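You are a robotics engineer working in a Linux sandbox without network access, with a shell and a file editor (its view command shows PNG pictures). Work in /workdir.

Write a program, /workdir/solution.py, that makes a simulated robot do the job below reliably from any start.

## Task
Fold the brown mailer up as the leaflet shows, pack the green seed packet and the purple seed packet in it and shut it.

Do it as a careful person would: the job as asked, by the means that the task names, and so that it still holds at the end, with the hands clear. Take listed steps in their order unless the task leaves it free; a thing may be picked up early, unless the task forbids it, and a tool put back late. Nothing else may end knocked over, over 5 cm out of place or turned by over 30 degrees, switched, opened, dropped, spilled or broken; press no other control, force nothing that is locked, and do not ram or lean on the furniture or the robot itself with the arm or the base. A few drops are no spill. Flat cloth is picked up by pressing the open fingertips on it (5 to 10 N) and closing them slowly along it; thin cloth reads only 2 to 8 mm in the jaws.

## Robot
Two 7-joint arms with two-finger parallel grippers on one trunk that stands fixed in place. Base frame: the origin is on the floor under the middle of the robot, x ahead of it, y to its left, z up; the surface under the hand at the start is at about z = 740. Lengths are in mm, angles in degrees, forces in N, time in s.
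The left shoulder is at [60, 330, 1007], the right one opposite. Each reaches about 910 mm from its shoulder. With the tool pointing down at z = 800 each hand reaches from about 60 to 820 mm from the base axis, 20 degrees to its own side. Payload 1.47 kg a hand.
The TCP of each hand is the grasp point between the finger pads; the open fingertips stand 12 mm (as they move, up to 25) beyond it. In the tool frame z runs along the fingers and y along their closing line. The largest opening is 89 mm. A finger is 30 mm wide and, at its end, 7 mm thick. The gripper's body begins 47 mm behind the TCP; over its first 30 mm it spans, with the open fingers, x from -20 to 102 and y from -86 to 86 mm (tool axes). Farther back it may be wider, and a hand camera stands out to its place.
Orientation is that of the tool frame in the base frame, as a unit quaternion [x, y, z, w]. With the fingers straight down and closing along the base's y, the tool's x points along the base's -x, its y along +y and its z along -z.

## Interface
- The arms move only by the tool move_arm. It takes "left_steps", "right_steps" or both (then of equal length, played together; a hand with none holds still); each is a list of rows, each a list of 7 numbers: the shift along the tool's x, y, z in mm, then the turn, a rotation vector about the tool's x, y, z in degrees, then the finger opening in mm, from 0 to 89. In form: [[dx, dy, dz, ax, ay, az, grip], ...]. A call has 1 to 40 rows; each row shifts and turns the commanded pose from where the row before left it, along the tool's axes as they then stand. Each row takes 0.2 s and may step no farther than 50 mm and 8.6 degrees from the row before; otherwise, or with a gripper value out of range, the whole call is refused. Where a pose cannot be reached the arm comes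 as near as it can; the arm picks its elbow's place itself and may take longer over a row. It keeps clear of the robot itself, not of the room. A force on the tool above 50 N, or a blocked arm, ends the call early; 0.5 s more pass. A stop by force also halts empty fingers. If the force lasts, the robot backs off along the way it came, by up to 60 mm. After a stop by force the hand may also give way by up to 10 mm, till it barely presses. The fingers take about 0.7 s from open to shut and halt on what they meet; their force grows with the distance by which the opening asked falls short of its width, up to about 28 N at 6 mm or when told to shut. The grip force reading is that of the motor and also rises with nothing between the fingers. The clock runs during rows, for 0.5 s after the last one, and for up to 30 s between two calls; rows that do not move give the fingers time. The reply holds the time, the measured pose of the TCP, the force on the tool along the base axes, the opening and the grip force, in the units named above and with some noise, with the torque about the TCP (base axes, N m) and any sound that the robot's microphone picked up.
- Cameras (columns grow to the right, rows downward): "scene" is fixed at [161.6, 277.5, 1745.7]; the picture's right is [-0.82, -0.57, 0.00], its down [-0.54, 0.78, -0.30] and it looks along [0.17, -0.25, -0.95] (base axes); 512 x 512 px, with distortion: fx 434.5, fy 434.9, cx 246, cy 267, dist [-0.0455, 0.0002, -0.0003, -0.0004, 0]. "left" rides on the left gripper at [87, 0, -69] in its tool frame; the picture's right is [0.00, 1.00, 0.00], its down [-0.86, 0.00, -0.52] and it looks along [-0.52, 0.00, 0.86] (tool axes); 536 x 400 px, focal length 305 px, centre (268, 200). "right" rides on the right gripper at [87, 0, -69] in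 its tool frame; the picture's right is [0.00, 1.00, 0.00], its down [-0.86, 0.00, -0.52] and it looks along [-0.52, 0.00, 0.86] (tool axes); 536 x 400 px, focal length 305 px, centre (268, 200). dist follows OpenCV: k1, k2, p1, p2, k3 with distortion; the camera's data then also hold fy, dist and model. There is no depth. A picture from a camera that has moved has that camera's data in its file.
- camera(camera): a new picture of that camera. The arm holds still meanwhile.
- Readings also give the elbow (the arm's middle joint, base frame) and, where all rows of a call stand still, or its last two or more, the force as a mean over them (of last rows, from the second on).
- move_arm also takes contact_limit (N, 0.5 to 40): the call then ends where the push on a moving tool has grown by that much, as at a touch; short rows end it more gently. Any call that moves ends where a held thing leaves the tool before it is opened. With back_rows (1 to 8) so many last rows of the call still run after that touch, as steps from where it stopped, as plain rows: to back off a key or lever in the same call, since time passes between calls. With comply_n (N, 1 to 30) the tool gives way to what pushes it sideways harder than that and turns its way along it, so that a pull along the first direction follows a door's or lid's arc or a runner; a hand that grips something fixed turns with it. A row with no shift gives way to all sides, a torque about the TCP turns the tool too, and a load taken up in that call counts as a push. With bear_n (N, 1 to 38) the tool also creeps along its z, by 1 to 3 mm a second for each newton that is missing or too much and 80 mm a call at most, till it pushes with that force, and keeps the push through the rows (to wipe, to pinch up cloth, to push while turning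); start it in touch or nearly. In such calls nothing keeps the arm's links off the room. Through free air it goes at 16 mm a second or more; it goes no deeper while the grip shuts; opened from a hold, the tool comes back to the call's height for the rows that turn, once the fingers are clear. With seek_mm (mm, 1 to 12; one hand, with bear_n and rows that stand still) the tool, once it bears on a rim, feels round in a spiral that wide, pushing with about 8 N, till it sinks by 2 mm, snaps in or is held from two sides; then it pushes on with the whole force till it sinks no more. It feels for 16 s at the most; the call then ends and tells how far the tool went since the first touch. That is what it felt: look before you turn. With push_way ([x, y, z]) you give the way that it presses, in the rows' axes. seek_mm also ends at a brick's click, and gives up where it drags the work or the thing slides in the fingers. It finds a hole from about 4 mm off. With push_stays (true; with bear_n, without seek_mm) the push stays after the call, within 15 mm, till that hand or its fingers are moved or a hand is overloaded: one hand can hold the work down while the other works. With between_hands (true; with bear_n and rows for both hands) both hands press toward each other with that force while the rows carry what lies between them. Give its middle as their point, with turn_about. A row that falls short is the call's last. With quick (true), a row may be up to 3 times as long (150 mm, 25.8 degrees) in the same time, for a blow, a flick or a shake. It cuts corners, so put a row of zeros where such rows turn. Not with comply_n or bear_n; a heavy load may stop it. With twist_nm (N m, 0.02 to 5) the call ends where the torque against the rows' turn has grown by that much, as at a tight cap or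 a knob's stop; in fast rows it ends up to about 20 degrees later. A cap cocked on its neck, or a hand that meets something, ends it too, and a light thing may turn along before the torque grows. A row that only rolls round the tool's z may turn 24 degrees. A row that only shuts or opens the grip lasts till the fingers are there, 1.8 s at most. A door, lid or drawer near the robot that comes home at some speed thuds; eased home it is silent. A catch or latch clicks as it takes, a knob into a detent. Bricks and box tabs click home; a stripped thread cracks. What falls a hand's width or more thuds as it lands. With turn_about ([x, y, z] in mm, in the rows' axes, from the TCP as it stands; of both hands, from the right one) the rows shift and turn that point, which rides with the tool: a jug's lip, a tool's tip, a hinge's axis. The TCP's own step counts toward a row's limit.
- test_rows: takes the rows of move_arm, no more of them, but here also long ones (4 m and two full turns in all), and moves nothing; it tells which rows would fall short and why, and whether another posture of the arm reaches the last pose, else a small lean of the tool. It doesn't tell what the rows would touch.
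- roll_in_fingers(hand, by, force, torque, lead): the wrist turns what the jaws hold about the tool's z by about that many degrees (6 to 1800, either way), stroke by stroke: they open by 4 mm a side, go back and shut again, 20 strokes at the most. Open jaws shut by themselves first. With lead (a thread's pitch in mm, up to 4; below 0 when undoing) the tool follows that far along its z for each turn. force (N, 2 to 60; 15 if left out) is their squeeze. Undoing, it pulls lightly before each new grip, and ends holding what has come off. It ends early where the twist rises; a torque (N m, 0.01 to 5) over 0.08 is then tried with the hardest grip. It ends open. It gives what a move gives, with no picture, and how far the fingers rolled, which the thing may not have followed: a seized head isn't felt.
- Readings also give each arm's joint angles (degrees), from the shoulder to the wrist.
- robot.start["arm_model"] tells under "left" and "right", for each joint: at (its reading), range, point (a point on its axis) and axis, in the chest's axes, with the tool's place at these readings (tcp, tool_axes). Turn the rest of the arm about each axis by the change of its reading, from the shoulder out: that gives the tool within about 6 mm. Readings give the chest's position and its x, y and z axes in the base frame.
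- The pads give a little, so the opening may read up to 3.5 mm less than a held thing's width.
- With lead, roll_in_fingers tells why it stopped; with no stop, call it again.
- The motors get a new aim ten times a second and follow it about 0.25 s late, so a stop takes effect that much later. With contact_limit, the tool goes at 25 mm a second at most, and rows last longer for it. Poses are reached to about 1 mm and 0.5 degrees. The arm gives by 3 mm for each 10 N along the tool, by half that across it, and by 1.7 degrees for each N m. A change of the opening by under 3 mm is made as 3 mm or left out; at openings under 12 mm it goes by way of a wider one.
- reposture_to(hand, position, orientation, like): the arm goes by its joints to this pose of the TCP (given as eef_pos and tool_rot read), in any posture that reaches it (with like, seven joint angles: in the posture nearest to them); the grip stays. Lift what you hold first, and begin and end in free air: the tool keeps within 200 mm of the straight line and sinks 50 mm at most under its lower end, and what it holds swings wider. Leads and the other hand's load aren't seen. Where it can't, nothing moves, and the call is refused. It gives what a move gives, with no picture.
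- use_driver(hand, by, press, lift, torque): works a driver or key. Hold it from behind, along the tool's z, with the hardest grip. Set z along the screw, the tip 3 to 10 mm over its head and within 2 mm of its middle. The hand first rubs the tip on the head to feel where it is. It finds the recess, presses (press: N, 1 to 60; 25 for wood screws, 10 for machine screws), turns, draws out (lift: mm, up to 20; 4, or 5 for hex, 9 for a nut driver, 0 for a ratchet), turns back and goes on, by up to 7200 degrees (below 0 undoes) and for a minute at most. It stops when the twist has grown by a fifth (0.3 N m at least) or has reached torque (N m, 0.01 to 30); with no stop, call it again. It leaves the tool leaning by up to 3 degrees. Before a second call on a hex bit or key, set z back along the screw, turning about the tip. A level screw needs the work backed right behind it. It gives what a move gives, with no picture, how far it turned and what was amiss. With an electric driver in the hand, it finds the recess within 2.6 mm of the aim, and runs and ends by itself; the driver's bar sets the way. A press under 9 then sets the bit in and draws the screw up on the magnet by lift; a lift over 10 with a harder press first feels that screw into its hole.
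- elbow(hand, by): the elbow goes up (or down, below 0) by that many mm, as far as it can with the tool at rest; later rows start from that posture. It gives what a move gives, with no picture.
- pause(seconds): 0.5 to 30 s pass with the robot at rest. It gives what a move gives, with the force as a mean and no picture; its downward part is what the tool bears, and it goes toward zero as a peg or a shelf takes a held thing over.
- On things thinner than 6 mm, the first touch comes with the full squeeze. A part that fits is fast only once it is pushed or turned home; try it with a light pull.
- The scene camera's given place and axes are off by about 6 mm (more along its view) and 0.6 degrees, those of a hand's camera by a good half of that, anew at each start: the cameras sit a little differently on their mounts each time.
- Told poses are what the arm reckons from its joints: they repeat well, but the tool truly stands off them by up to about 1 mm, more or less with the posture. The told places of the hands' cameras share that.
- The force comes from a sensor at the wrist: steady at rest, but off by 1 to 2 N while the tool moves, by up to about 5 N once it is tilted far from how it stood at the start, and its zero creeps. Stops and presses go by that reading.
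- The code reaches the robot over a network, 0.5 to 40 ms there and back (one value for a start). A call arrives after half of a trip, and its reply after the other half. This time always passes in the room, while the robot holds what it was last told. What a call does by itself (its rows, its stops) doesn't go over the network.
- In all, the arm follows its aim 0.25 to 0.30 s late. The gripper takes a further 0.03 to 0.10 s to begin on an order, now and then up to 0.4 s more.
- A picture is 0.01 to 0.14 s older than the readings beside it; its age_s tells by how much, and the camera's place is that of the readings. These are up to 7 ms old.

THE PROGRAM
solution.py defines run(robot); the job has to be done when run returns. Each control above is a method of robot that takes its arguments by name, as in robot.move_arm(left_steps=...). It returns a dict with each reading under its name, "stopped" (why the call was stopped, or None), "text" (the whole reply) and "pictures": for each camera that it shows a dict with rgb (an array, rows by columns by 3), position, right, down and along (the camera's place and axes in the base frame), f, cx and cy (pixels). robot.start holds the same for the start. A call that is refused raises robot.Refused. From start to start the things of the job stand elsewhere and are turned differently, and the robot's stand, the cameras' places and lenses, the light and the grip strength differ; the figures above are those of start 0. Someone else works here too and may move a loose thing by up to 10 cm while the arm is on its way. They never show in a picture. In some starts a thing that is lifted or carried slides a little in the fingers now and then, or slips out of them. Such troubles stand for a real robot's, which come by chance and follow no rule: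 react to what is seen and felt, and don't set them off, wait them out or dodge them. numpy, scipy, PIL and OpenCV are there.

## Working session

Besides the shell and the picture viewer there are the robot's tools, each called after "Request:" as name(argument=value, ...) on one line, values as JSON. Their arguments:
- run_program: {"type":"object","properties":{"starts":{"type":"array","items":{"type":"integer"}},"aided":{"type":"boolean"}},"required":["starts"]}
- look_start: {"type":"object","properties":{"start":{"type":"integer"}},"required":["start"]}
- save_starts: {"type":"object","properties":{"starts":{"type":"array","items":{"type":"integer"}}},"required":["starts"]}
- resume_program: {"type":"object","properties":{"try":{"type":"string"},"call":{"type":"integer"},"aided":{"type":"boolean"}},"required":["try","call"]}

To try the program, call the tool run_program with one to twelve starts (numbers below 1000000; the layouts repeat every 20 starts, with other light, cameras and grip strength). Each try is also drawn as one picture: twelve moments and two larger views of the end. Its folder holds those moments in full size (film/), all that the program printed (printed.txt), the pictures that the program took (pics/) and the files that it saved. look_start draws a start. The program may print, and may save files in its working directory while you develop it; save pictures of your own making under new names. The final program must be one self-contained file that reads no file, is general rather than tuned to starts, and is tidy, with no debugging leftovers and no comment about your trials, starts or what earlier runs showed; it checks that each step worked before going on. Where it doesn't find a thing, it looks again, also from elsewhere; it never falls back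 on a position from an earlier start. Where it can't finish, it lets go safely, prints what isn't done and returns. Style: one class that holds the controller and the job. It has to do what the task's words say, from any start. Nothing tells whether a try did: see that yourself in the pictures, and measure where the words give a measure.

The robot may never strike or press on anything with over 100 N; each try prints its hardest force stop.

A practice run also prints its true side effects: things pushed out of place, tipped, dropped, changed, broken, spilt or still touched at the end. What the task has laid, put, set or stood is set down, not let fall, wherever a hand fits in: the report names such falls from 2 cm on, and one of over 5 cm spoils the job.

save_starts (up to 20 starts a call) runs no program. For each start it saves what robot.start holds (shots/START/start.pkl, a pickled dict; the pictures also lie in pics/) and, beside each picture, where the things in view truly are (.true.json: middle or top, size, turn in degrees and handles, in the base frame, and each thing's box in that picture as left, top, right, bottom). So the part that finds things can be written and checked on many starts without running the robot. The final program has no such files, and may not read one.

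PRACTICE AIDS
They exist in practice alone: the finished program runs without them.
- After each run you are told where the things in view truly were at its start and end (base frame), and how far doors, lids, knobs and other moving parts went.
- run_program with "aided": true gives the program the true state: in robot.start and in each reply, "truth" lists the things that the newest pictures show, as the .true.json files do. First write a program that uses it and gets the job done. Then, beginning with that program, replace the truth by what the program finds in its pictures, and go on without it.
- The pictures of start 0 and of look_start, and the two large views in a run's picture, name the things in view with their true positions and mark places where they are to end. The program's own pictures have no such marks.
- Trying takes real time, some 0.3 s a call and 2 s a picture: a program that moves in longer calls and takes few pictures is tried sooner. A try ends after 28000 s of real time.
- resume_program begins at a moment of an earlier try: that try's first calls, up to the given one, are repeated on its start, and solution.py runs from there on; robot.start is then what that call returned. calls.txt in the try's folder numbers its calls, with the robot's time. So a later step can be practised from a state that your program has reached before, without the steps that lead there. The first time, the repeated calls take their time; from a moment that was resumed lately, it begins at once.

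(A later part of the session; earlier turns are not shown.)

```bash
cd /workdir; ls; ls dev runs; cat dev/lib1.py
```

```text
dev
pics
runs
shots
solution.py
start0
dev:
dry.py
e1.py
e2.py
e3.py
e4.py
e5.py
geom.py
lib0.py
lib1.py
m.py
mk.sh
model.py
rect.py

runs:
002_start7
003_start7
004_start7
005_start7
006_start7
007_start7
008_start7
009_start7
010_start7
011_start7
012_start7
013_start7
014_start7
015_start7
016_start7
017_start7
018_start7
019_start7
020_start7
021_start7
022_start7
023_start7
024_start7
025_start7
026_start7
import numpy as np, cv2
from scipy.spatial.transform import Rotation as Rot, Slerp
np.set_printoptions(precision=1, suppress=True, linewidth=200)
HANDS = ('left', 'right')
def Rx(a): return Rot.from_euler('x', a, degrees=True).as_matrix()
def Ry(a): return Rot.from_euler('y', a, degrees=True).as_matrix()
def Rz(a): return Rot.from_euler('z', a, degrees=True).as_matrix()
def V(*a): return np.array(a, float)
def sind(a): return np.sin(np.radians(a))
def cosd(a): return np.cos(np.radians(a))
def down(az): return Rz(az) @ np.diag([1., -1, -1])      # camera toward azimuth az
def lean(az, t): return Rz(az) @ Ry(t) @ Rz(-az)           # hand's body leans toward azimuth az by t
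def tipz(w): return 12 + np.sqrt(55**2 - (w / 2 - 9)**2) - 42.04
def angle(A, B): return np.degrees(Rot.from_matrix(A.T @ B).magnitude())

MODEL = {'left': {'at': [53.61, -29.04, -41.79, 127.01, -19.46, 76.26, -159.56], 'range': [[-175.0, 175.0], [-116.0, 118.0], [-175.0, 175.0], [-3.0, 181.0], [-175.0, 175.0], [-95.0, 178.0], [-175.0, 175.0]], 'point': [[60.0, 330.0, 0.0], [60.0, 330.0, 0.0], [-24.4, 444.5, 256.2], [24.1, 437.7, 275.2], [361.2, 339.9, 264.9], [361.2, 339.9, 264.9], [432.5, 313.5, 167.9]], 'axis': [[0.0, 0.0, -1.0], [0.805, 0.5933, 0.0], [0.288, -0.3908, -0.8743], [0.2545, 0.9114, -0.3235], [-0.9106, 0.3385, 0.2373], [0.3485, 0.9373, 0.0001], [-0.0002, 0.0, 1.0]], 'slides': [False, False, False, False, False, False, False], 'tcp': [432.5, 313.5, 18.1], 'tool_axes': [[-1.0, -0.0008, -0.0002], [-0.0008, 1.0, 0.0], [0.0002, 0.0, -1.0]]}, 'right': {'at': [40.92, -12.48, -2.13, 115.09, -0.49, 77.37, -141.08], 'range': [[-175.0, 175.0], [-116.0, 118.0], [-175.0, 175.0], [-3.0, 181.0], [-175.0, 175.0], [-95.0, 178.0], [-175.0, 175.0]], 'point': [[60.0, -330.0, 0.0], [60.0, -330.0, 0.0], [12.2, -371.5, 286.1], [52.1, -339.4, 297.4], [325.7, -119.1, 298.2], [325.7, -119.1, 298.2], [384.8, -71.4, 201.2]], 'axis': [[0.0, 0.0, 1.0], [-0.655, 0.7556, 0.0], [-0.1633, -0.1415, 0.9764], [-0.6272, 0.7788, 0.008], [0.759, 0.6134, -0.2185], [-0.6286, 0.7777, -0.0004], [0.0004, -0.0001, -1.0]], 'slides': [False, False, False, False, False, False, False], 'tcp': [384.9, -71.4, 51.4], 'tool_axes': [[-1.0, -0.0005, -0.0004], [-0.0005, 1.0, -0.0001], [0.0004, -0.0001, -1.0]]}}
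class Arm:
    def __init__(s, m, chest):
        s.at = V(*m['at']); s.lim = np.array(m['range']); s.pt = np.array(m['point']) + chest
        s.ax = np.array(m['axis']); s.ax /= np.linalg.norm(s.ax, axis=1)[:, None]
        s.tcp = V(*m['tcp']) + chest; s.R0 = Rot.from_matrix(np.array(m['tool_axes']).T).as_matrix()
    def fk(s, q):
        R, t = np.eye(3), np.zeros(3); P, A = [], []
        Ms = Rot.from_rotvec(s.ax * (q - s.at)[:, None], degrees=True).as_matrix()
        for M, p, a in zip(Ms, s.pt, s.ax):
            P.append(R @ p + t); A.append(R @ a)
            t = R @ (p - M @ p) + t; R = R @ M
        return R @ s.tcp + t, R @ s.R0, np.array(P), np.array(A)
    def ik(s, p, R, q, rest=None):
        q = V(*q)
        for it in range(100):
            x, X, P, A = s.fk(q)
            e = np.r_[(p - x) / 300, Rot.from_matrix(R @ X.T).as_rotvec()]
            J = np.vstack([np.cross(A, x - P).T / 300, A.T])
            Ji = J.T @ np.linalg.inv(J @ J.T + 1e-4 * np.eye(6))
            d = np.degrees(Ji @ e)
            if it < 80: d += (np.eye(7) - Ji @ J) @ (V(0, 0, -.3, 0, 0, 0, 0) * q)
            d *= min(1, 15 / max(1e-9, np.abs(d).max()))
            q = np.clip(q + d, s.lim[:, 0] + 2, s.lim[:, 1] - 2)
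            if np.abs(d).max() < .02: break
        return q, np.linalg.norm(e) * 300

class Ctl:
    def __init__(s, robot):
        s.r = robot; s.last = robot.start
        if 'left_eef_pos' not in s.last: s.last = robot.pause(seconds=0.5)
        s.grip = {h: float(np.clip(round(s.last[h + '_width']), 0, 89)) for h in HANDS}
        s.cmd = {h: s.pose(h) for h in HANDS}
        s.F = (np.zeros(3), np.eye(3)); s.seen = {}; s.dry = hasattr(robot, 'dry') and robot.dry is True; s.verbose = not s.dry; s.zero = {h: np.zeros(3) for h in HANDS}
        s.arm = {h: Arm(robot.start.get('arm_model', MODEL)[h], V(0, 0, 1007)) for h in HANDS}
    def pose(s, h):
        return V(*s.last[h + '_eef_pos']), Rot.from_quat(s.last[h + '_tool_rot']).as_matrix()
    def frame(s, x, y, a): s.F = (V(x, y, 740), Rz(a))
    def T(s, p, R, g, off=(0, 0, 0)):
        "TCP pose that puts the fingertip point (+off, tool axes) at p of the mailer frame"
        o, M = s.F; R = M @ R
        return o + M @ V(*p) - R @ (V(*off) + V(0, 0, tipz(g))), R, g
    def tip(s, h):
        p, R = s.pose(h); o, M = s.F
        return M.T @ (p + R[:, 2] * tipz(s.last[h + '_width']) - o)
    def force(s, h): return s.F[1].T @ (V(*s.last[h + '_wrist_force']) - s.zero[h])
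    def go(s, step=30, turn=7, hold=0, **kw):
        tg = {h: kw.pop(h) for h in HANDS if h in kw}
        tg = {h: (w if isinstance(w, list) else [w]) for h, w in tg.items()}
        m = max(len(w) for w in tg.values())
        cur = {h: (*s.cmd[h], s.grip[h]) for h in tg}; rows = {h: [] for h in tg}; ends = {h: [] for h in tg}
        for k in range(m):
            nx = {h: w[min(k, len(w) - 1)] for h, w in tg.items()}
            n = max(1, *[int(np.ceil(max(np.linalg.norm(nx[h][0] - cur[h][0]) / step, angle(nx[h][1], cur[h][1]) / turn) - 1e-6)) for h in tg])
            for h in tg:
                (p0, R0, g0), (p, R, g) = cur[h], nx[h]
                rv = Rot.from_matrix(R0.T @ R).as_rotvec() / n; D = Rot.from_rotvec(rv).as_matrix(); RR = R0
                for i in range(n):
                    rows[h].append([*map(float, RR.T @ (p - p0) / n), *map(float, np.degrees(rv)), float(g)]); RR = RR @ D
                    ends[h].append((p0 + (p - p0) * (i + 1) / n, RR, g))
                cur[h] = nx[h]
        for h in tg:
            rows[h] += [[0.] * 6 + [float(cur[h][2])]] * hold; ends[h] += [cur[h]] * hold
        N = len(next(iter(rows.values())))
        at = lambda h, i: ends[h][i] if h in tg else (*s.cmd[h], s.grip[h])
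        gaps = [gap(at('left', i), at('right', i)) for i in sorted({*range(0, N, 3), N - 1})]
        if min(gaps) < 8: print('   !! hands', np.array(gaps))
        if min(gaps) < 0 and not s.dry: raise SystemExit
        for i in range(0, N, 40):
            s.last = s.r.move_arm(**{h + '_steps': r[i:i + 40] for h, r in rows.items()}, **kw)
            for h in tg:
                p, R, g = ends[h][min(N, i + 40) - 1]; s.cmd[h] = (p, R); s.grip[h] = g
            odd = s.last['stopped'] or 'out of reach' in s.last['text'] or 'bear_n' in kw or 'comply_n' in kw
            if s.verbose or odd:
                for h in tg:
                    q, Q = s.pose(h); p, R = s.cmd[h]
                    print(f"{s.last['time_s']:.0f}s {h[0]} tip{s.tip(h)} e{s.F[1].T @ (q - p)} F{s.force(h)} w{s.last[h + '_width']}", (s.last['stopped'] or '')[:70])
            s.notes()
            if odd:
                for h in tg: s.cmd[h] = s.pose(h)
                if 'out of reach' in s.last['text']: raise SystemExit
                if s.last['stopped']: break
        return s.last
    def notes(s):
        for l in s.last['text'].split('\n'):
            if l and not (l.startswith(('time_s', 'left_', 'right_', 'chest', 'stops so', 'stopped in')) or 'joints allow' in l): print('   >', l[:220])
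    def posture(s, h, T):
        p, R, g = T; a = s.arm[h]; best = None
        for j7 in (0, -120, 120):
            j1 = np.degrees(np.arctan2(p[1] - a.pt[0][1], p[0] - 60)) * a.ax[0][2]
            q, e = a.ik(p, R, [j1, 0, 0, 80, 0, 80, j7])
            c = e * 100 + np.abs(q[[2, 4, 6]]).sum()
            if best is None or c < best[0]: best = (c, q, e)
        s.last = s.r.reposture_to(hand=h, position=[*map(float, p)], orientation=[*map(float, Rot.from_matrix(R).as_quat())], like=[*map(float, best[1])])
        s.cmd[h] = (p, R)
        s.notes()
    def cam(s, c):
        r = s.r.camera(camera=c); s.truth = r.get('truth')
        return r['pictures'][c]
    def show(s, c='scene'):
        s.cam(c); t = s.truth
        if t is None: return
        t = t['things'] if isinstance(t, dict) else t
        ab = lambda n: ''.join(w[0] for w in n.split()[2:]).upper() if n != 'brown mailer lid' else 'lid'
        now = {ab(x['name']): round(x['now']) for x in t if 'now' in x and 'mailer' in x['name']}
        now.update({'at': (*x['centre'], x['yaw'] + 90, x['tilt']) for x in t if x['name'] == 'brown mailer'})
        new = {k: v for k, v in now.items() if v != s.seen.get(k, 0)}; s.seen.update(now)
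        print('   T', ' '.join(f'{k}={v}' for k, v in sorted(new.items())))
    def tare(s, h): s.zero[h] = V(*s.last[h + '_wrist_force'])
    def shift(s, h, d, **kw):
        p, R = s.cmd[h]; return s.go(**{h: (p + s.F[1] @ V(*d), R, s.grip[h])}, **kw)
    def settle(s, h, F, C=(.2, .2, .28), tol=1.2, n=8, most=4):
        if s.dry: return True
        v = s.verbose; s.verbose = False; C = V(*C); log = []
        for i in range(n):
            e = (V(*F) - s.force(h)) * (C > 0); log.append(str(s.force(h)))
            if np.abs(e).max() < tol: break
            s.shift(h, np.clip(-C * e, -most, most))
        s.verbose = v; print('settle', h[0], i, 'tip', s.tip(h), *log[-4:])
        return np.abs(e).max() < tol
    def hold(s, h, p, R, g, N=25, z=3.0):
        C = np.array([(a * 15, b * (g / 2 + k), 0) for a in (-1, 1) for b in (-1, 1) for k in (0, 5)]) @ R.T
        low = C[C[:, 2] < C[:, 2].min() + .5].mean(0); q = V(*p, z) - low
        s.go(**{h: [s.T(q + V(0, 0, 25), R, g), s.T(q + V(0, 0, 5), R, g)]}); s.tare(h)
        s.shift(h, (0, 0, -7), step=4)
        s.settle(h, (0, 0, N), tol=2)
    def release(s, h, d=30):
        s.settle(h, (0, 0, 6), tol=3); s.up(h, d)
    def up(s, h, d=30, g=None):
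        p, R = s.cmd[h]; s.go(**{h: (p + V(0, 0, d), R, s.grip[h] if g is None else g)}, step=20)
    def padoff(s, R, g, toward): return (0, g / 2 * np.sign(R[:, 1] @ V(*toward)), 0)
    def locate(s, cam='scene'):
        if s.dry: return
        s.show(cam); t = s.truth['things'] if isinstance(s.truth, dict) else s.truth
        m = [x for x in t if x['name'] == 'brown mailer']
        if m: s.frame(*m[0]['centre'][:2], m[0]['yaw'] + 90)
    def check(s, h, ang, T=None, lim=6, tag=''):
        p, R, g = T or (*s.cmd[h], s.grip[h]); o, M = s.F
        cl = clearance((M.T @ (p - o), M.T @ R, g), ang)
        print('   clear', tag, h[0], {k: (float(v[0]), v[1]) for k, v in cl.items() if v[0] < lim})
```

```bash
cd /workdir; cat dev/geom.py dev/model.py dev/dry.py dev/mk.sh
```

```text
# ---- hand envelope: boxes (centre, half sizes, rotation) in the tool frame
def hand_boxes(w, wrist=True):
    t = tipz(w); I = np.eye(3); B = []
    def bar(a, b, hx, hy):
        a, b = V(*a), V(*b); d = b - a; L = np.linalg.norm(d); z = d / L
        x = V(1, 0, 0) if abs(z[0]) < 1e-6 else np.cross(V(0, 1, 0), z); y = np.cross(z, x)
        return ((a + b) / 2, V(hx, hy, L / 2), np.column_stack([x, y, z]))
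    for s in (-1, 1):
        B.append((V(0, s * (w / 2 + 3), t - 20), V(15.5, 3, 20), I))
        B.append((V(0, s * (w / 2 + 6), t - 26), V(15.5, 6, 18), I))
        B.append(bar((0, s * (w / 2 + 9), t - 44), (0, s * (w / 2 + 28), t - 63), 15, 7))
        B.append(bar((0, s * (w / 2 + 9), t - 44), (0, s * 20, -76), 14, 6))
        k = np.interp(w, [0, 45, 89], [46, 65, 79]), np.interp(w, [0, 45, 89], [-38, -50, -68])
        B.append(bar((0, s * (w / 2 + 24), t - 61), (0, s * (k[0] + 3), k[1]), 7, 6))
        B.append(bar((0, s * k[0], k[1] + 4), (0, s * 40, -88), 7, 6))
    B.append((V(4, 0, -70), V(25, 50, 23), I))
    B.append((V(1, 0, -122), V(35, 48, 30), I))
    B.append((V(-46, 0, -101), V(13, 17, 22), I))
    B.append((V(88, 0, -84), V(15, 15, 15), Ry(-31)))
    B.append(bar((30, 0, -125), (80, 0, -95), 6, 6))
    if wrist: B.append((V(0, 0, -215), V(38, 38, 65), I))
    return B
_G = np.array([(a, b, c) for a in np.linspace(-1, 1, 5) for b in np.linspace(-1, 1, 5) for c in np.linspace(-1, 1, 7) if max(abs(a), abs(b), abs(c)) == 1])
def place(B, p, R): return [(p + R @ c, h, R @ M) for c, h, M in B]
def points(B): return np.vstack([c + (_G * h) @ M.T for c, h, M in B])
def sdf(B, P):
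    out = []
    for c, h, M in B:
        q = np.abs((P - c) @ M) - h
        out.append((np.linalg.norm(np.maximum(q, 0), axis=1) + np.minimum(q.max(1), 0)).min())
    return np.array(out)
def gap(Ta, Tb):
    A = place(hand_boxes(Ta[2]), *Ta[:2]); B = place(hand_boxes(Tb[2]), *Tb[:2])
    return min(sdf(A, points(B)).min(), sdf(B, points(A)).min())
# ---- the blank: name -> (parent, hinge point, hinge axis, outline) in flat coordinates (u, v)
def blank():
    P = {'base': (None, None, None, [(-49, -78.5), (49, -78.5), (49, 78.5), (-49, 78.5)]),
         'FW': ('base', (-49, 0), (0, 1), [(-49, -75), (-49, 75), (-109, 75), (-109, -75)]),
         'BW': ('base', (49, 0), (0, -1), [(49, -75), (110, -75), (110, 75), (49, 75)]),
         'lid': ('BW', (110, 0), (0, -1), [(110, -67), (204.5, -67), (204.5, 67), (110, 67)]),
         'TF': ('lid', (204.5, 0), (0, -1), [(204.5, -61), (240, -61), (252, -55), (257.5, -42), (257.5, 42), (252, 55), (240, 61), (204.5, 61)])}
    for n, s in (('L', 1), ('R', -1)):
        m = lambda pts: [(u, s * v) for u, v in pts]
        ear = [(52, 75), (52, 114), (55, 118), (91, 118), (105, 97), (106, 75)]
        P[n + 'FE'] = ('FW', (0, s * 75), (s, 0), m([(-u, v) for u, v in ear]))
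        P[n + 'BE'] = ('BW', (0, s * 75), (s, 0), m(ear))
        P[n + 'OW'] = ('base', (0, s * 78.5), (s, 0), m([(-49.5, 78.5), (49.5, 78.5), (49.5, 139.5), (-49.5, 139.5)]))
        P[n + 'WT'] = (n + 'OW', (0, s * 139.5), (s, 0), m([(-45.5, 139.5), (45.5, 139.5), (45.5, 146), (-45.5, 146)]))
        P[n + 'IW'] = (n + 'WT', (0, s * 146), (s, 0), m([(-45.5, 146), (45.5, 146), (42, 204), (-42, 204)]))
        P[n + 'LW'] = ('lid', (0, s * 67), (s, 0), m([(113, 67), (114, 77), (122, 91), (135, 102), (155, 113), (180, 113), (197, 67)]))
    return P
BLANK = blank()
def fold(ang):
    "name -> (R, t) taking flat points (u, v, z) to the folded state"
    X = {}
    for n, (par, h, ax, _) in BLANK.items():
        if par is None: X[n] = (np.eye(3), np.zeros(3)); continue
        M = Rot.from_rotvec(V(*ax, 0) * ang.get(n, 0), degrees=True).as_matrix(); h = V(*h, 1.5); R, t = X[par]
        X[n] = (R @ M, R @ (h - M @ h) + t)
    return X
def panel_points(n, d=4):
    o = np.array(BLANK[n][3], np.float32); lo, hi = o.min(0), o.max(0)
    g = [(u, v) for u in np.arange(lo[0], hi[0], d) for v in np.arange(lo[1], hi[1], d) if cv2.pointPolygonTest(o, (float(u), float(v)), False) > 0]
    for a, b in zip(o, np.roll(o, -1, 0)):
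        g += [tuple(a + (b - a) * k) for k in np.arange(0, 1, d / 2 / np.linalg.norm(b - a))]
    g = np.array(g, float); return np.c_[g, np.full(len(g), 1.5)]
PTS = {n: panel_points(n) for n in BLANK}
def clearance(T, ang):
    "distance of a hand (TCP pose in the mailer frame) from each panel and the table"
    B = place(hand_boxes(T[2]), *T[:2]); out = {}
    for n, (R, t) in fold(ang).items():
        d = sdf(B, PTS[n] @ R.T + t); out[n] = (round(d.min() - 1.5, 1), int(d.argmin()))
    out['table'] = (round(points(B)[:, 2].min(), 1), 0)
    return out
def draw(Ts, ang, views=((180, 0), (90, 0), (180, 89), (215, 30)), s=1.25, c=(0, 0, 100), size=(420, 380)):
    faces = []
    for n, (R, t) in fold(ang).items():
        o = np.array(BLANK[n][3], float); faces.append((np.c_[o, np.full(len(o), 1.5)] @ R.T + t, (90, 150, 200)))
    for T, col in zip(Ts, ((200, 120, 120), (120, 200, 120), (120, 120, 200))):
        for cc, h, M in place(hand_boxes(T[2]), *T[:2]):
            for k in range(3):
                for sg in (-1, 1):
                    q = np.roll(np.array([(sg, -1, -1), (sg, 1, -1), (sg, 1, 1), (sg, -1, 1)]), k, 1)
                    faces.append((cc + (q * h) @ M.T, col))
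    ims = []
    for az, el in views:
        e = V(cosd(az) * cosd(el), sind(az) * cosd(el), sind(el)); r = V(-sind(az), cosd(az), 0); up = np.cross(e, r)
        im = np.full((size[1], size[0], 3), 255, np.uint8)
        for P, col in sorted(faces, key=lambda f: f[0].mean(0) @ e):
            q = np.c_[size[0] / 2 + (P - c) @ r * s, size[1] / 2 - (P - c) @ up * s].astype(np.int32)
            ov = im.copy(); cv2.fillPoly(ov, [q], col); im = cv2.addWeighted(ov, .6, im, .4, 0); cv2.polylines(im, [q], True, tuple(int(x * .5) for x in col), 1)
        ims.append(im)
    return np.hstack(ims)
"""dry.py EXP [func]: runs an experiment on a fake robot (kinematics only)"""
import sys, pickle, numpy as np
src=''.join(open(f'/workdir/dev/{n}.py').read() for n in ('lib1','geom','model',sys.argv[1]))
G={}; exec(src,G); Rot=G['Rot']; V=G['V']
class Fake:
    dry=True
    def __init__(s):
        st=pickle.load(open('/workdir/shots/7/start.pkl','rb')); s.start=st; s.t=0
        s.P={h:[V(*st[h+'_eef_pos']),Rot.from_quat(st[h+'_tool_rot']).as_matrix(),89.] for h in G['HANDS']}
        s.arm={h:G['Arm'](st['arm_model'][h],V(0,0,1007)) for h in G['HANDS']}; s.q={h:V(*st[h+'_joint angles']) for h in G['HANDS']}; s.n=0
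    def track(s,h):
        q,e=s.arm[h].ik(*s.P[h][:2],s.q[h]); s.q[h]=q; m=np.minimum(q-s.arm[h].lim[:,0],s.arm[h].lim[:,1]-q)
        if e>1 or m.min()<8: print('   IK',h,s.n,s.P[h][0],q,round(e,1))
    def rep(s):
        d={'stopped':None,'text':'','time_s':s.t}
        for h,(p,R,g) in s.P.items():
            d.update({h+'_eef_pos':p,h+'_tool_rot':Rot.from_matrix(R).as_quat(),h+'_width':g,h+'_wrist_force':[0,0,0],h+'_wrist_torque':[0,0,0],h+'_joint angles':[0]*7,h+'_finger_force':0})
        return d
    def move_arm(s,left_steps=None,right_steps=None,**k):
        for h,rows in (('left',left_steps),('right',right_steps)):
            for r in rows or []:
                p,R,g=s.P[h]; s.P[h]=[p+R@V(*r[:3]),R@Rot.from_rotvec(r[3:6],degrees=True).as_matrix(),r[6]]
            if rows: s.track(h)
        s.n+=1; s.t+=.5+.2*len(left_steps or right_steps); return s.rep()
    def reposture_to(s,hand,position,orientation,like=None):
        s.P[hand][:2]=V(*position),Rot.from_quat(orientation).as_matrix(); s.t+=3; s.q[hand]=V(*like); s.n+=1; return s.rep()
    def pause(s,seconds): s.t+=seconds; return s.rep()
    def camera(s,camera): return {'pictures':{camera:None}}
G['run'](Fake())
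#!/bin/sh
cd /workdir; cat dev/lib1.py dev/geom.py dev/model.py dev/${1:-e1}.py > solution.py
```

```bash
cd /workdir; cat dev/e3.py; echo -------; cat dev/e5.py
```

```text
def lift(c, h, e, n, hinge, axis, R, top, N, W=89, roll=0):
    "e: edge point; n: outward normal; hinge point and axis"
    n = V(*n, 0); off = c.padoff(R, W, n); e = V(*e, 0)
    c.go(**{h: [c.T(e + 6 * n + V(0, 0, 30), R, W, off), c.T(e + 6 * n + V(0, 0, 4), R, W, off)]}); c.tare(h)
    c.shift(h, (0, 0, -5), step=3); c.settle(h, (0, 0, 2.5), C=(0, 0, .28), tol=1)
    c.shift(h, -6 * n, step=3)
    v = c.verbose; c.verbose = False; log = []
    for i in range(0 if c.dry else 10):
        F = c.force(h); f = F @ n - .5 * max(0, F[2]); log.append(F)
        if f > N - .7: break
        c.shift(h, -n * min(2, (N - f) * .6) + V(0, 0, np.clip(.2 * (F[2] - 2), -.5, .5)))
    c.verbose = v; print('push', *log)
    p, Q = c.cmd[h]; o, M = c.F; d = e - V(*hinge, 0); ax = V(*axis, 0)
    t0 = M.T @ (p + Q @ (V(*off) + V(0, 0, tipz(W))) - o); Q = M.T @ Q
    def at(a):
        A = Rot.from_rotvec(ax * a, degrees=True); cut = 0
        return c.T(t0 + A.apply(d * (1 - cut / np.linalg.norm(d))) - d + V(0, 0, 1), Rot.from_rotvec(-ax * np.interp(a, (10, 35), (0, roll)), degrees=True).as_matrix() @ Q, W, off)
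    for a0, a1 in ((0, top),):
        if a0 < top:
            c.go(**{h: [at(a) for a in np.linspace(a0, min(a1, top), 5)[1:]]}, step=20); c.show(h)
            if np.linalg.norm(c.force(h)) < .6 and not c.dry: raise SystemExit
def fw(c):
    RL = lean(0, 45) @ down(0); RR = lean(180, 2.5) @ down(90)
    c.posture('right', c.T((-75, -30, 150), RR, 89))
    c.posture('left', c.T((60, 0, 150), RL, 89))
    c.hold('left', (42, 0), RL, 89, 25)
    lift(c, 'right', (-109, -30), (-1, 0), (-49, -30), (0, 1), RR, 48, 11)
    c.show('right')
    def at(a, W=24, r=47):
        b = 20; R = lean(180, b) @ down(90); off = c.padoff(R, W, (-1, 0, 0)); v = np.interp(a, (60, 120), (-30, 0))
        if a < 70: p = V(-49 - 60 * cosd(a), v, 60 * sind(a)) + 12 * V(sind(b), 0, -cosd(b))
        else: p = V(-49 - 1.5 * sind(a) - r * cosd(a), v, 1.5 - 1.5 * cosd(a) + r * sind(a))
        return c.T(p, R, W, off)
    c.shift('right', (-34, 0, -8), step=10); c.locate('right')
    T = at(15, 50); c.go(right=[(T[0] + V(-8, 0, 0), *T[1:]), T], step=8)
    c.go(right=[at(a, 50) for a in range(15, 71, 5)] + [at(a) for a in range(75, 141, 5)], step=8); c.show('right')
    for a in range(145, 162, 4):
        c.go(right=at(a), step=8); c.show('right')
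        if np.linalg.norm(c.force('right')) > 18: break
    c.r.pause(seconds=30); c.show('right')
    c.go(right=[at(b) for b in range(a, 69, -10)], step=10); c.show('right')
    c.up('right', 80); c.release('left', 80); c.show('right')
SIDE = {1: 'left', -1: 'right'}
def bw0(c, s=-1):
    A, B = SIDE[s], SIDE[-s]
    RL = lean(0, 45) @ down(0); R = down(-90 * s)
    c.hold(B, (75, 0), RL, 89, 15)
    c.go(**{A: [c.T((-51, 0, 100), R, 30), c.T((-51, 0, 30), R, 30)]}); c.tare(A)
    c.go(**{A: (*c.cmd[A], 0)}, hold=3)
    p, Q = c.cmd[A]
    at = lambda a: (p + c.F[1] @ V(98 - 98 * cosd(a), 0, 98 * sind(a)), Q, 0)
    c.go(**{A: [at(a) for a in range(5, 61, 5)]}, step=15, hold=3); c.show(A)
    c.go(**{A: [at(a) for a in range(55, -1, -5)]}, step=15)
    c.release(B, 60); c.show(A)
def bw(c, s=-1):
    A, B = SIDE[s], SIDE[-s]
    RL = lean(90 * s, 25) @ down(90 * s); R = lean(0, 20) @ down(90 * s); back = c.padoff(R, 24, (-1, 0, 0))
    def at(a, r=123, v=95):
        pt = lambda r: (49 + r * cosd(a) + 1.5 * sind(a), v * s, 1.5 + r * sind(a) - 1.5 * cosd(a))
        if a < 72: return c.T(pt(143), R, 0, V(*back) + V(0, 0, -20))
        return c.T(pt(r), R, 0, V(*back) * np.interp(a, (72, 110), (1, .5)))
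    T = at(12); up = lambda T, x, z: (T[0] + c.F[1] @ V(x, 0, z), *T[1:])
    c.go(**{B: [c.T((150, 0, 150), lean(0, 20) @ down(0), 0), up(T, 12, 100), up(T, 12, 0), T]}); c.tare(B)
    c.go(**{B: at(20)}); c.show(B)
    c.go(**{A: (*c.cmd[A], 30)}, hold=3); c.up(A, 80)
    c.posture(A, c.T((0, 172 * s, 130), RL, 60))
    c.hold(A, (0, 172 * s), RL, 60, 18)
    for rg in (range(20, 51, 5), range(55, 81, 5), range(85, 111, 5)):
        c.go(**{B: [at(a) for a in rg]}, step=15); c.show(B)
        if np.linalg.norm(c.force(B)) < .7 and not c.dry: raise SystemExit
    c.go(**{B: [at(a, np.interp(a, (110, 135), (123, 47)), np.interp(a, (110, 130), (95, 15))) for a in range(110, 141, 5)]}, step=15); c.show(B)
    for a in range(145, 162, 4):
        c.go(**{B: at(a, 47, 15)}, step=8); c.show(B)
        if np.linalg.norm(c.force(B)) > 12: break
    for i in range(3): c.r.pause(seconds=30); c.show(B)
    c.go(**{B: [at(b, 47, 15) for b in range(a, 129, -10)] + [at(b, 47 + (130 - b) * 2, 15) for b in range(120, 73, -9)]}, step=15); c.show(B)
    c.shift(B, (30, 0, 100)); c.release(A, 80); c.show(B)
def run(robot):
    c = Ctl(robot); c.frame(343, 143, 3)
    bw0(c); bw(c)
-------
def lift(c, h, e, n, hinge, axis, R, top, N, W=89, roll=0):
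    "e: edge point; n: outward normal; hinge point and axis"
    n = V(*n, 0); off = c.padoff(R, W, n); e = V(*e, 0)
    c.go(**{h: [c.T(e + 6 * n + V(0, 0, 30), R, W, off), c.T(e + 6 * n + V(0, 0, 4), R, W, off)]}); c.tare(h)
    c.shift(h, (0, 0, -5), step=3); c.settle(h, (0, 0, 2.5), C=(0, 0, .28), tol=1)
    c.shift(h, -6 * n, step=3)
    v = c.verbose; c.verbose = False; log = []
    for i in range(0 if c.dry else 10):
        F = c.force(h); f = F @ n - .5 * max(0, F[2]); log.append(F)
        if f > N - .7: break
        c.shift(h, -n * min(2, (N - f) * .6) + V(0, 0, np.clip(.2 * (F[2] - 2), -.5, .5)))
    c.verbose = v; print('push', *log)
    p, Q = c.cmd[h]; o, M = c.F; d = e - V(*hinge, 0); ax = V(*axis, 0)
    t0 = M.T @ (p + Q @ (V(*off) + V(0, 0, tipz(W))) - o); Q = M.T @ Q
    def at(a):
        A = Rot.from_rotvec(ax * a, degrees=True); cut = 0
        return c.T(t0 + A.apply(d * (1 - cut / np.linalg.norm(d))) - d + V(0, 0, 1), Rot.from_rotvec(-ax * np.interp(a, (10, 35), (0, roll)), degrees=True).as_matrix() @ Q, W, off)
    for a0, a1 in ((0, top),):
        if a0 < top:
            c.go(**{h: [at(a) for a in np.linspace(a0, min(a1, top), 5)[1:]]}, step=20); c.show(h)
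            if np.linalg.norm(c.force(h)) < .6 and not c.dry: raise SystemExit
SIDE = {1: 'left', -1: 'right'}
def pinch_fw(c, s, v=45):
    h = SIDE[s]; R = lean(90 * s, 15) @ down(90 * s)
    c.posture(h, c.T((-53, (v + 25) * s, 120), R, 36))
    c.go(**{h: [c.T((-53, (v + 12) * s, 75), R, 36), c.T((-53, v * s, 28), R, 36), c.T((-49, v * s, 28), R, 14)]}); c.tare(h)
    c.go(**{h: (*c.cmd[h], 0)}, hold=3)
    c.settle(h, (0, 0, 8), C=(0, 0, .28))
def ear_pose(c, s, w, e, r=None):
    "w: -1 front, +1 back"
    R = lean(90 * s, 45) @ down(180)
    if e <= 90 and r is None: r = 34; a = r * sind(e) - 1.5 * cosd(e) - 15
    else: r = r or np.interp(e, (90, 130), (22, 30)); a = r * sind(e) - 1.5 * cosd(e) + 15
    b = r * cosd(e) + 1.5 * sind(e)
    return c.T((w * (49 - a), s * (75 + b + 4.2), 10), R, 0)
def ear(c, s, w, top=165, wait=0):
    h = SIDE[s]; at = lambda e: ear_pose(c, s, w, e); mv = lambda T, *d: (T[0] + c.F[1] @ V(*d), *T[1:])
    T = mv(at(0), w * 26, 0, 0)
    c.go(**{h: [mv(T, 0, 25 * s, 70), T]}); c.tare(h)
    c.go(**{h: [at(e) for e in range(0, 91, 10)]}, step=10); c.show(h)
    c.go(**{h: [at(e) for e in range(95, top - 14, 10)]}, step=10); c.show(h)
    c.go(**{h: at(top)}, step=10); c.show(h)
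    if wait: c.r.pause(seconds=wait); c.show(h)
    c.go(**{h: [at(e) for e in range(top - 10, 94, -10)] + [mv(at(95), 0, 15 * s, 5), mv(at(95), 0, 60 * s, 70)]}, step=15); c.show(h)
def carry(c, h, x, y, a):
    c.settle(h, (0, 0, 0), C=(0, 0, .28))
    p, R = c.cmd[h]; o, M = c.F; c.frame(x, y, a); o2, M2 = c.F
    c.go(**{h: (o2 + M2 @ M.T @ (p - o), M2 @ M.T @ R, 0)}, step=15)
    c.settle(h, (0, 0, 8), C=(0, 0, .28))
def side_lift(c, s, u=-8):
    h = SIDE[s]; R = lean(90 * s, 2.5) @ down(180)
    c.go(**{h: c.T((u, 170 * s, 70), R, 89)})
    lift(c, h, (u, 206 * s), (0, s), (u, 141 * s), (s, 0), R, 50, 4)
    R = down(180)
    c.go(**{h: [c.T((u, 160 * s, 38), R, 40, c.padoff(R, 40, (0, s, 0))), c.T((u, 146.5 * s, 33), R, 14, c.padoff(R, 14, (0, s, 0)))]}, step=8, hold=2); c.show(h)
    def at(t, g=0):
        f = 90 + t * 15 / 90; w = t + .4 * (f - t)
        return c.T((u, s * (78.5 + 61 * cosd(t) + 6.5 * cosd(w) + 28 * cosd(f)), 1.5 + 61 * sind(t) + 6.5 * sind(w) + 28 * sind(f)), lean(90 * s, 90 - f) @ down(180), g)
    c.go(**{h: at(0)}, hold=3)
    c.go(**{h: [at(t) for t in range(5, 61, 5)]}, step=12); c.show(h)
    c.go(**{h: [at(t) for t in range(65, 93, 3)]}, step=12); c.show(h)
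    c.go(**{h: [at(t) for t in range(85, 49, -7)]}, step=12)
    c.go(**{h: (*c.cmd[h], 30)}, hold=2); c.up(h, 50); c.show(h)
def roll(c, s, u=-10):
    h = SIDE[s]
    def pose(v, z, t, W):
        R = lean(90 * s, t) @ down(180)
        return c.T((u, v * s, z), R, W, c.padoff(R, W + 6, (0, -s, 0)))
    big = lambda a, r=97: pose(78.5 + r * cosd(a), 1.5 + r * sind(a), 28, np.interp(a, (50, 100), (0, 60)))
    def small(a):
        v = np.interp(a, (0, 90), (72, 78.5)) - 40 * cosd(a) + 3 * sind(a); z = 62.5 + 40 * sind(a) + 3 * cosd(a)
        t = np.interp(a, (-80, -20), (0, 25)); gap = np.interp(a, (-60, -20, 0, 20), (0, 2, 10, 22))
        return pose(v, z, t, np.clip((80 + gap - v - 3) / cosd(t), 0, 89))
    c.go(**{h: [pose(185, 130, 28, 0), pose(165, 40, 28, 0)]}); c.tare(h)
    c.go(**{h: [big(a, np.interp(a, (30, 70, 100), (75, 78, 92))) for a in range(30, 71, 10)]}, step=12); c.show(h)
    c.go(**{h: [big(a, np.interp(a, (30, 70, 100), (75, 78, 92))) for a in range(75, 101, 5)]}, step=12); c.show(h)
    for a in (40, 25, 10, -5, -20, -35, -50, -62, -72, -80, -86):
        c.go(**{h: small(a)}, step=6, hold=1); c.show(h)
    c.go(**{h: (*c.cmd[h], 0)}, hold=4); c.show(h)
    c.go(**{h: (*c.cmd[h], 25)}, hold=3); c.show(h)
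    c.up(h, 70); c.show(h)
def run(robot):
    c = Ctl(robot); c.frame(446, 217, 15)
    if c.dry: c.posture('left', c.T((0, 170, 100), lean(90, 45) @ down(180), 0)); pinch_fw(c, -1)
    else: c.grip['right'] = 0
    side_lift(c, 1); roll(c, 1)
```

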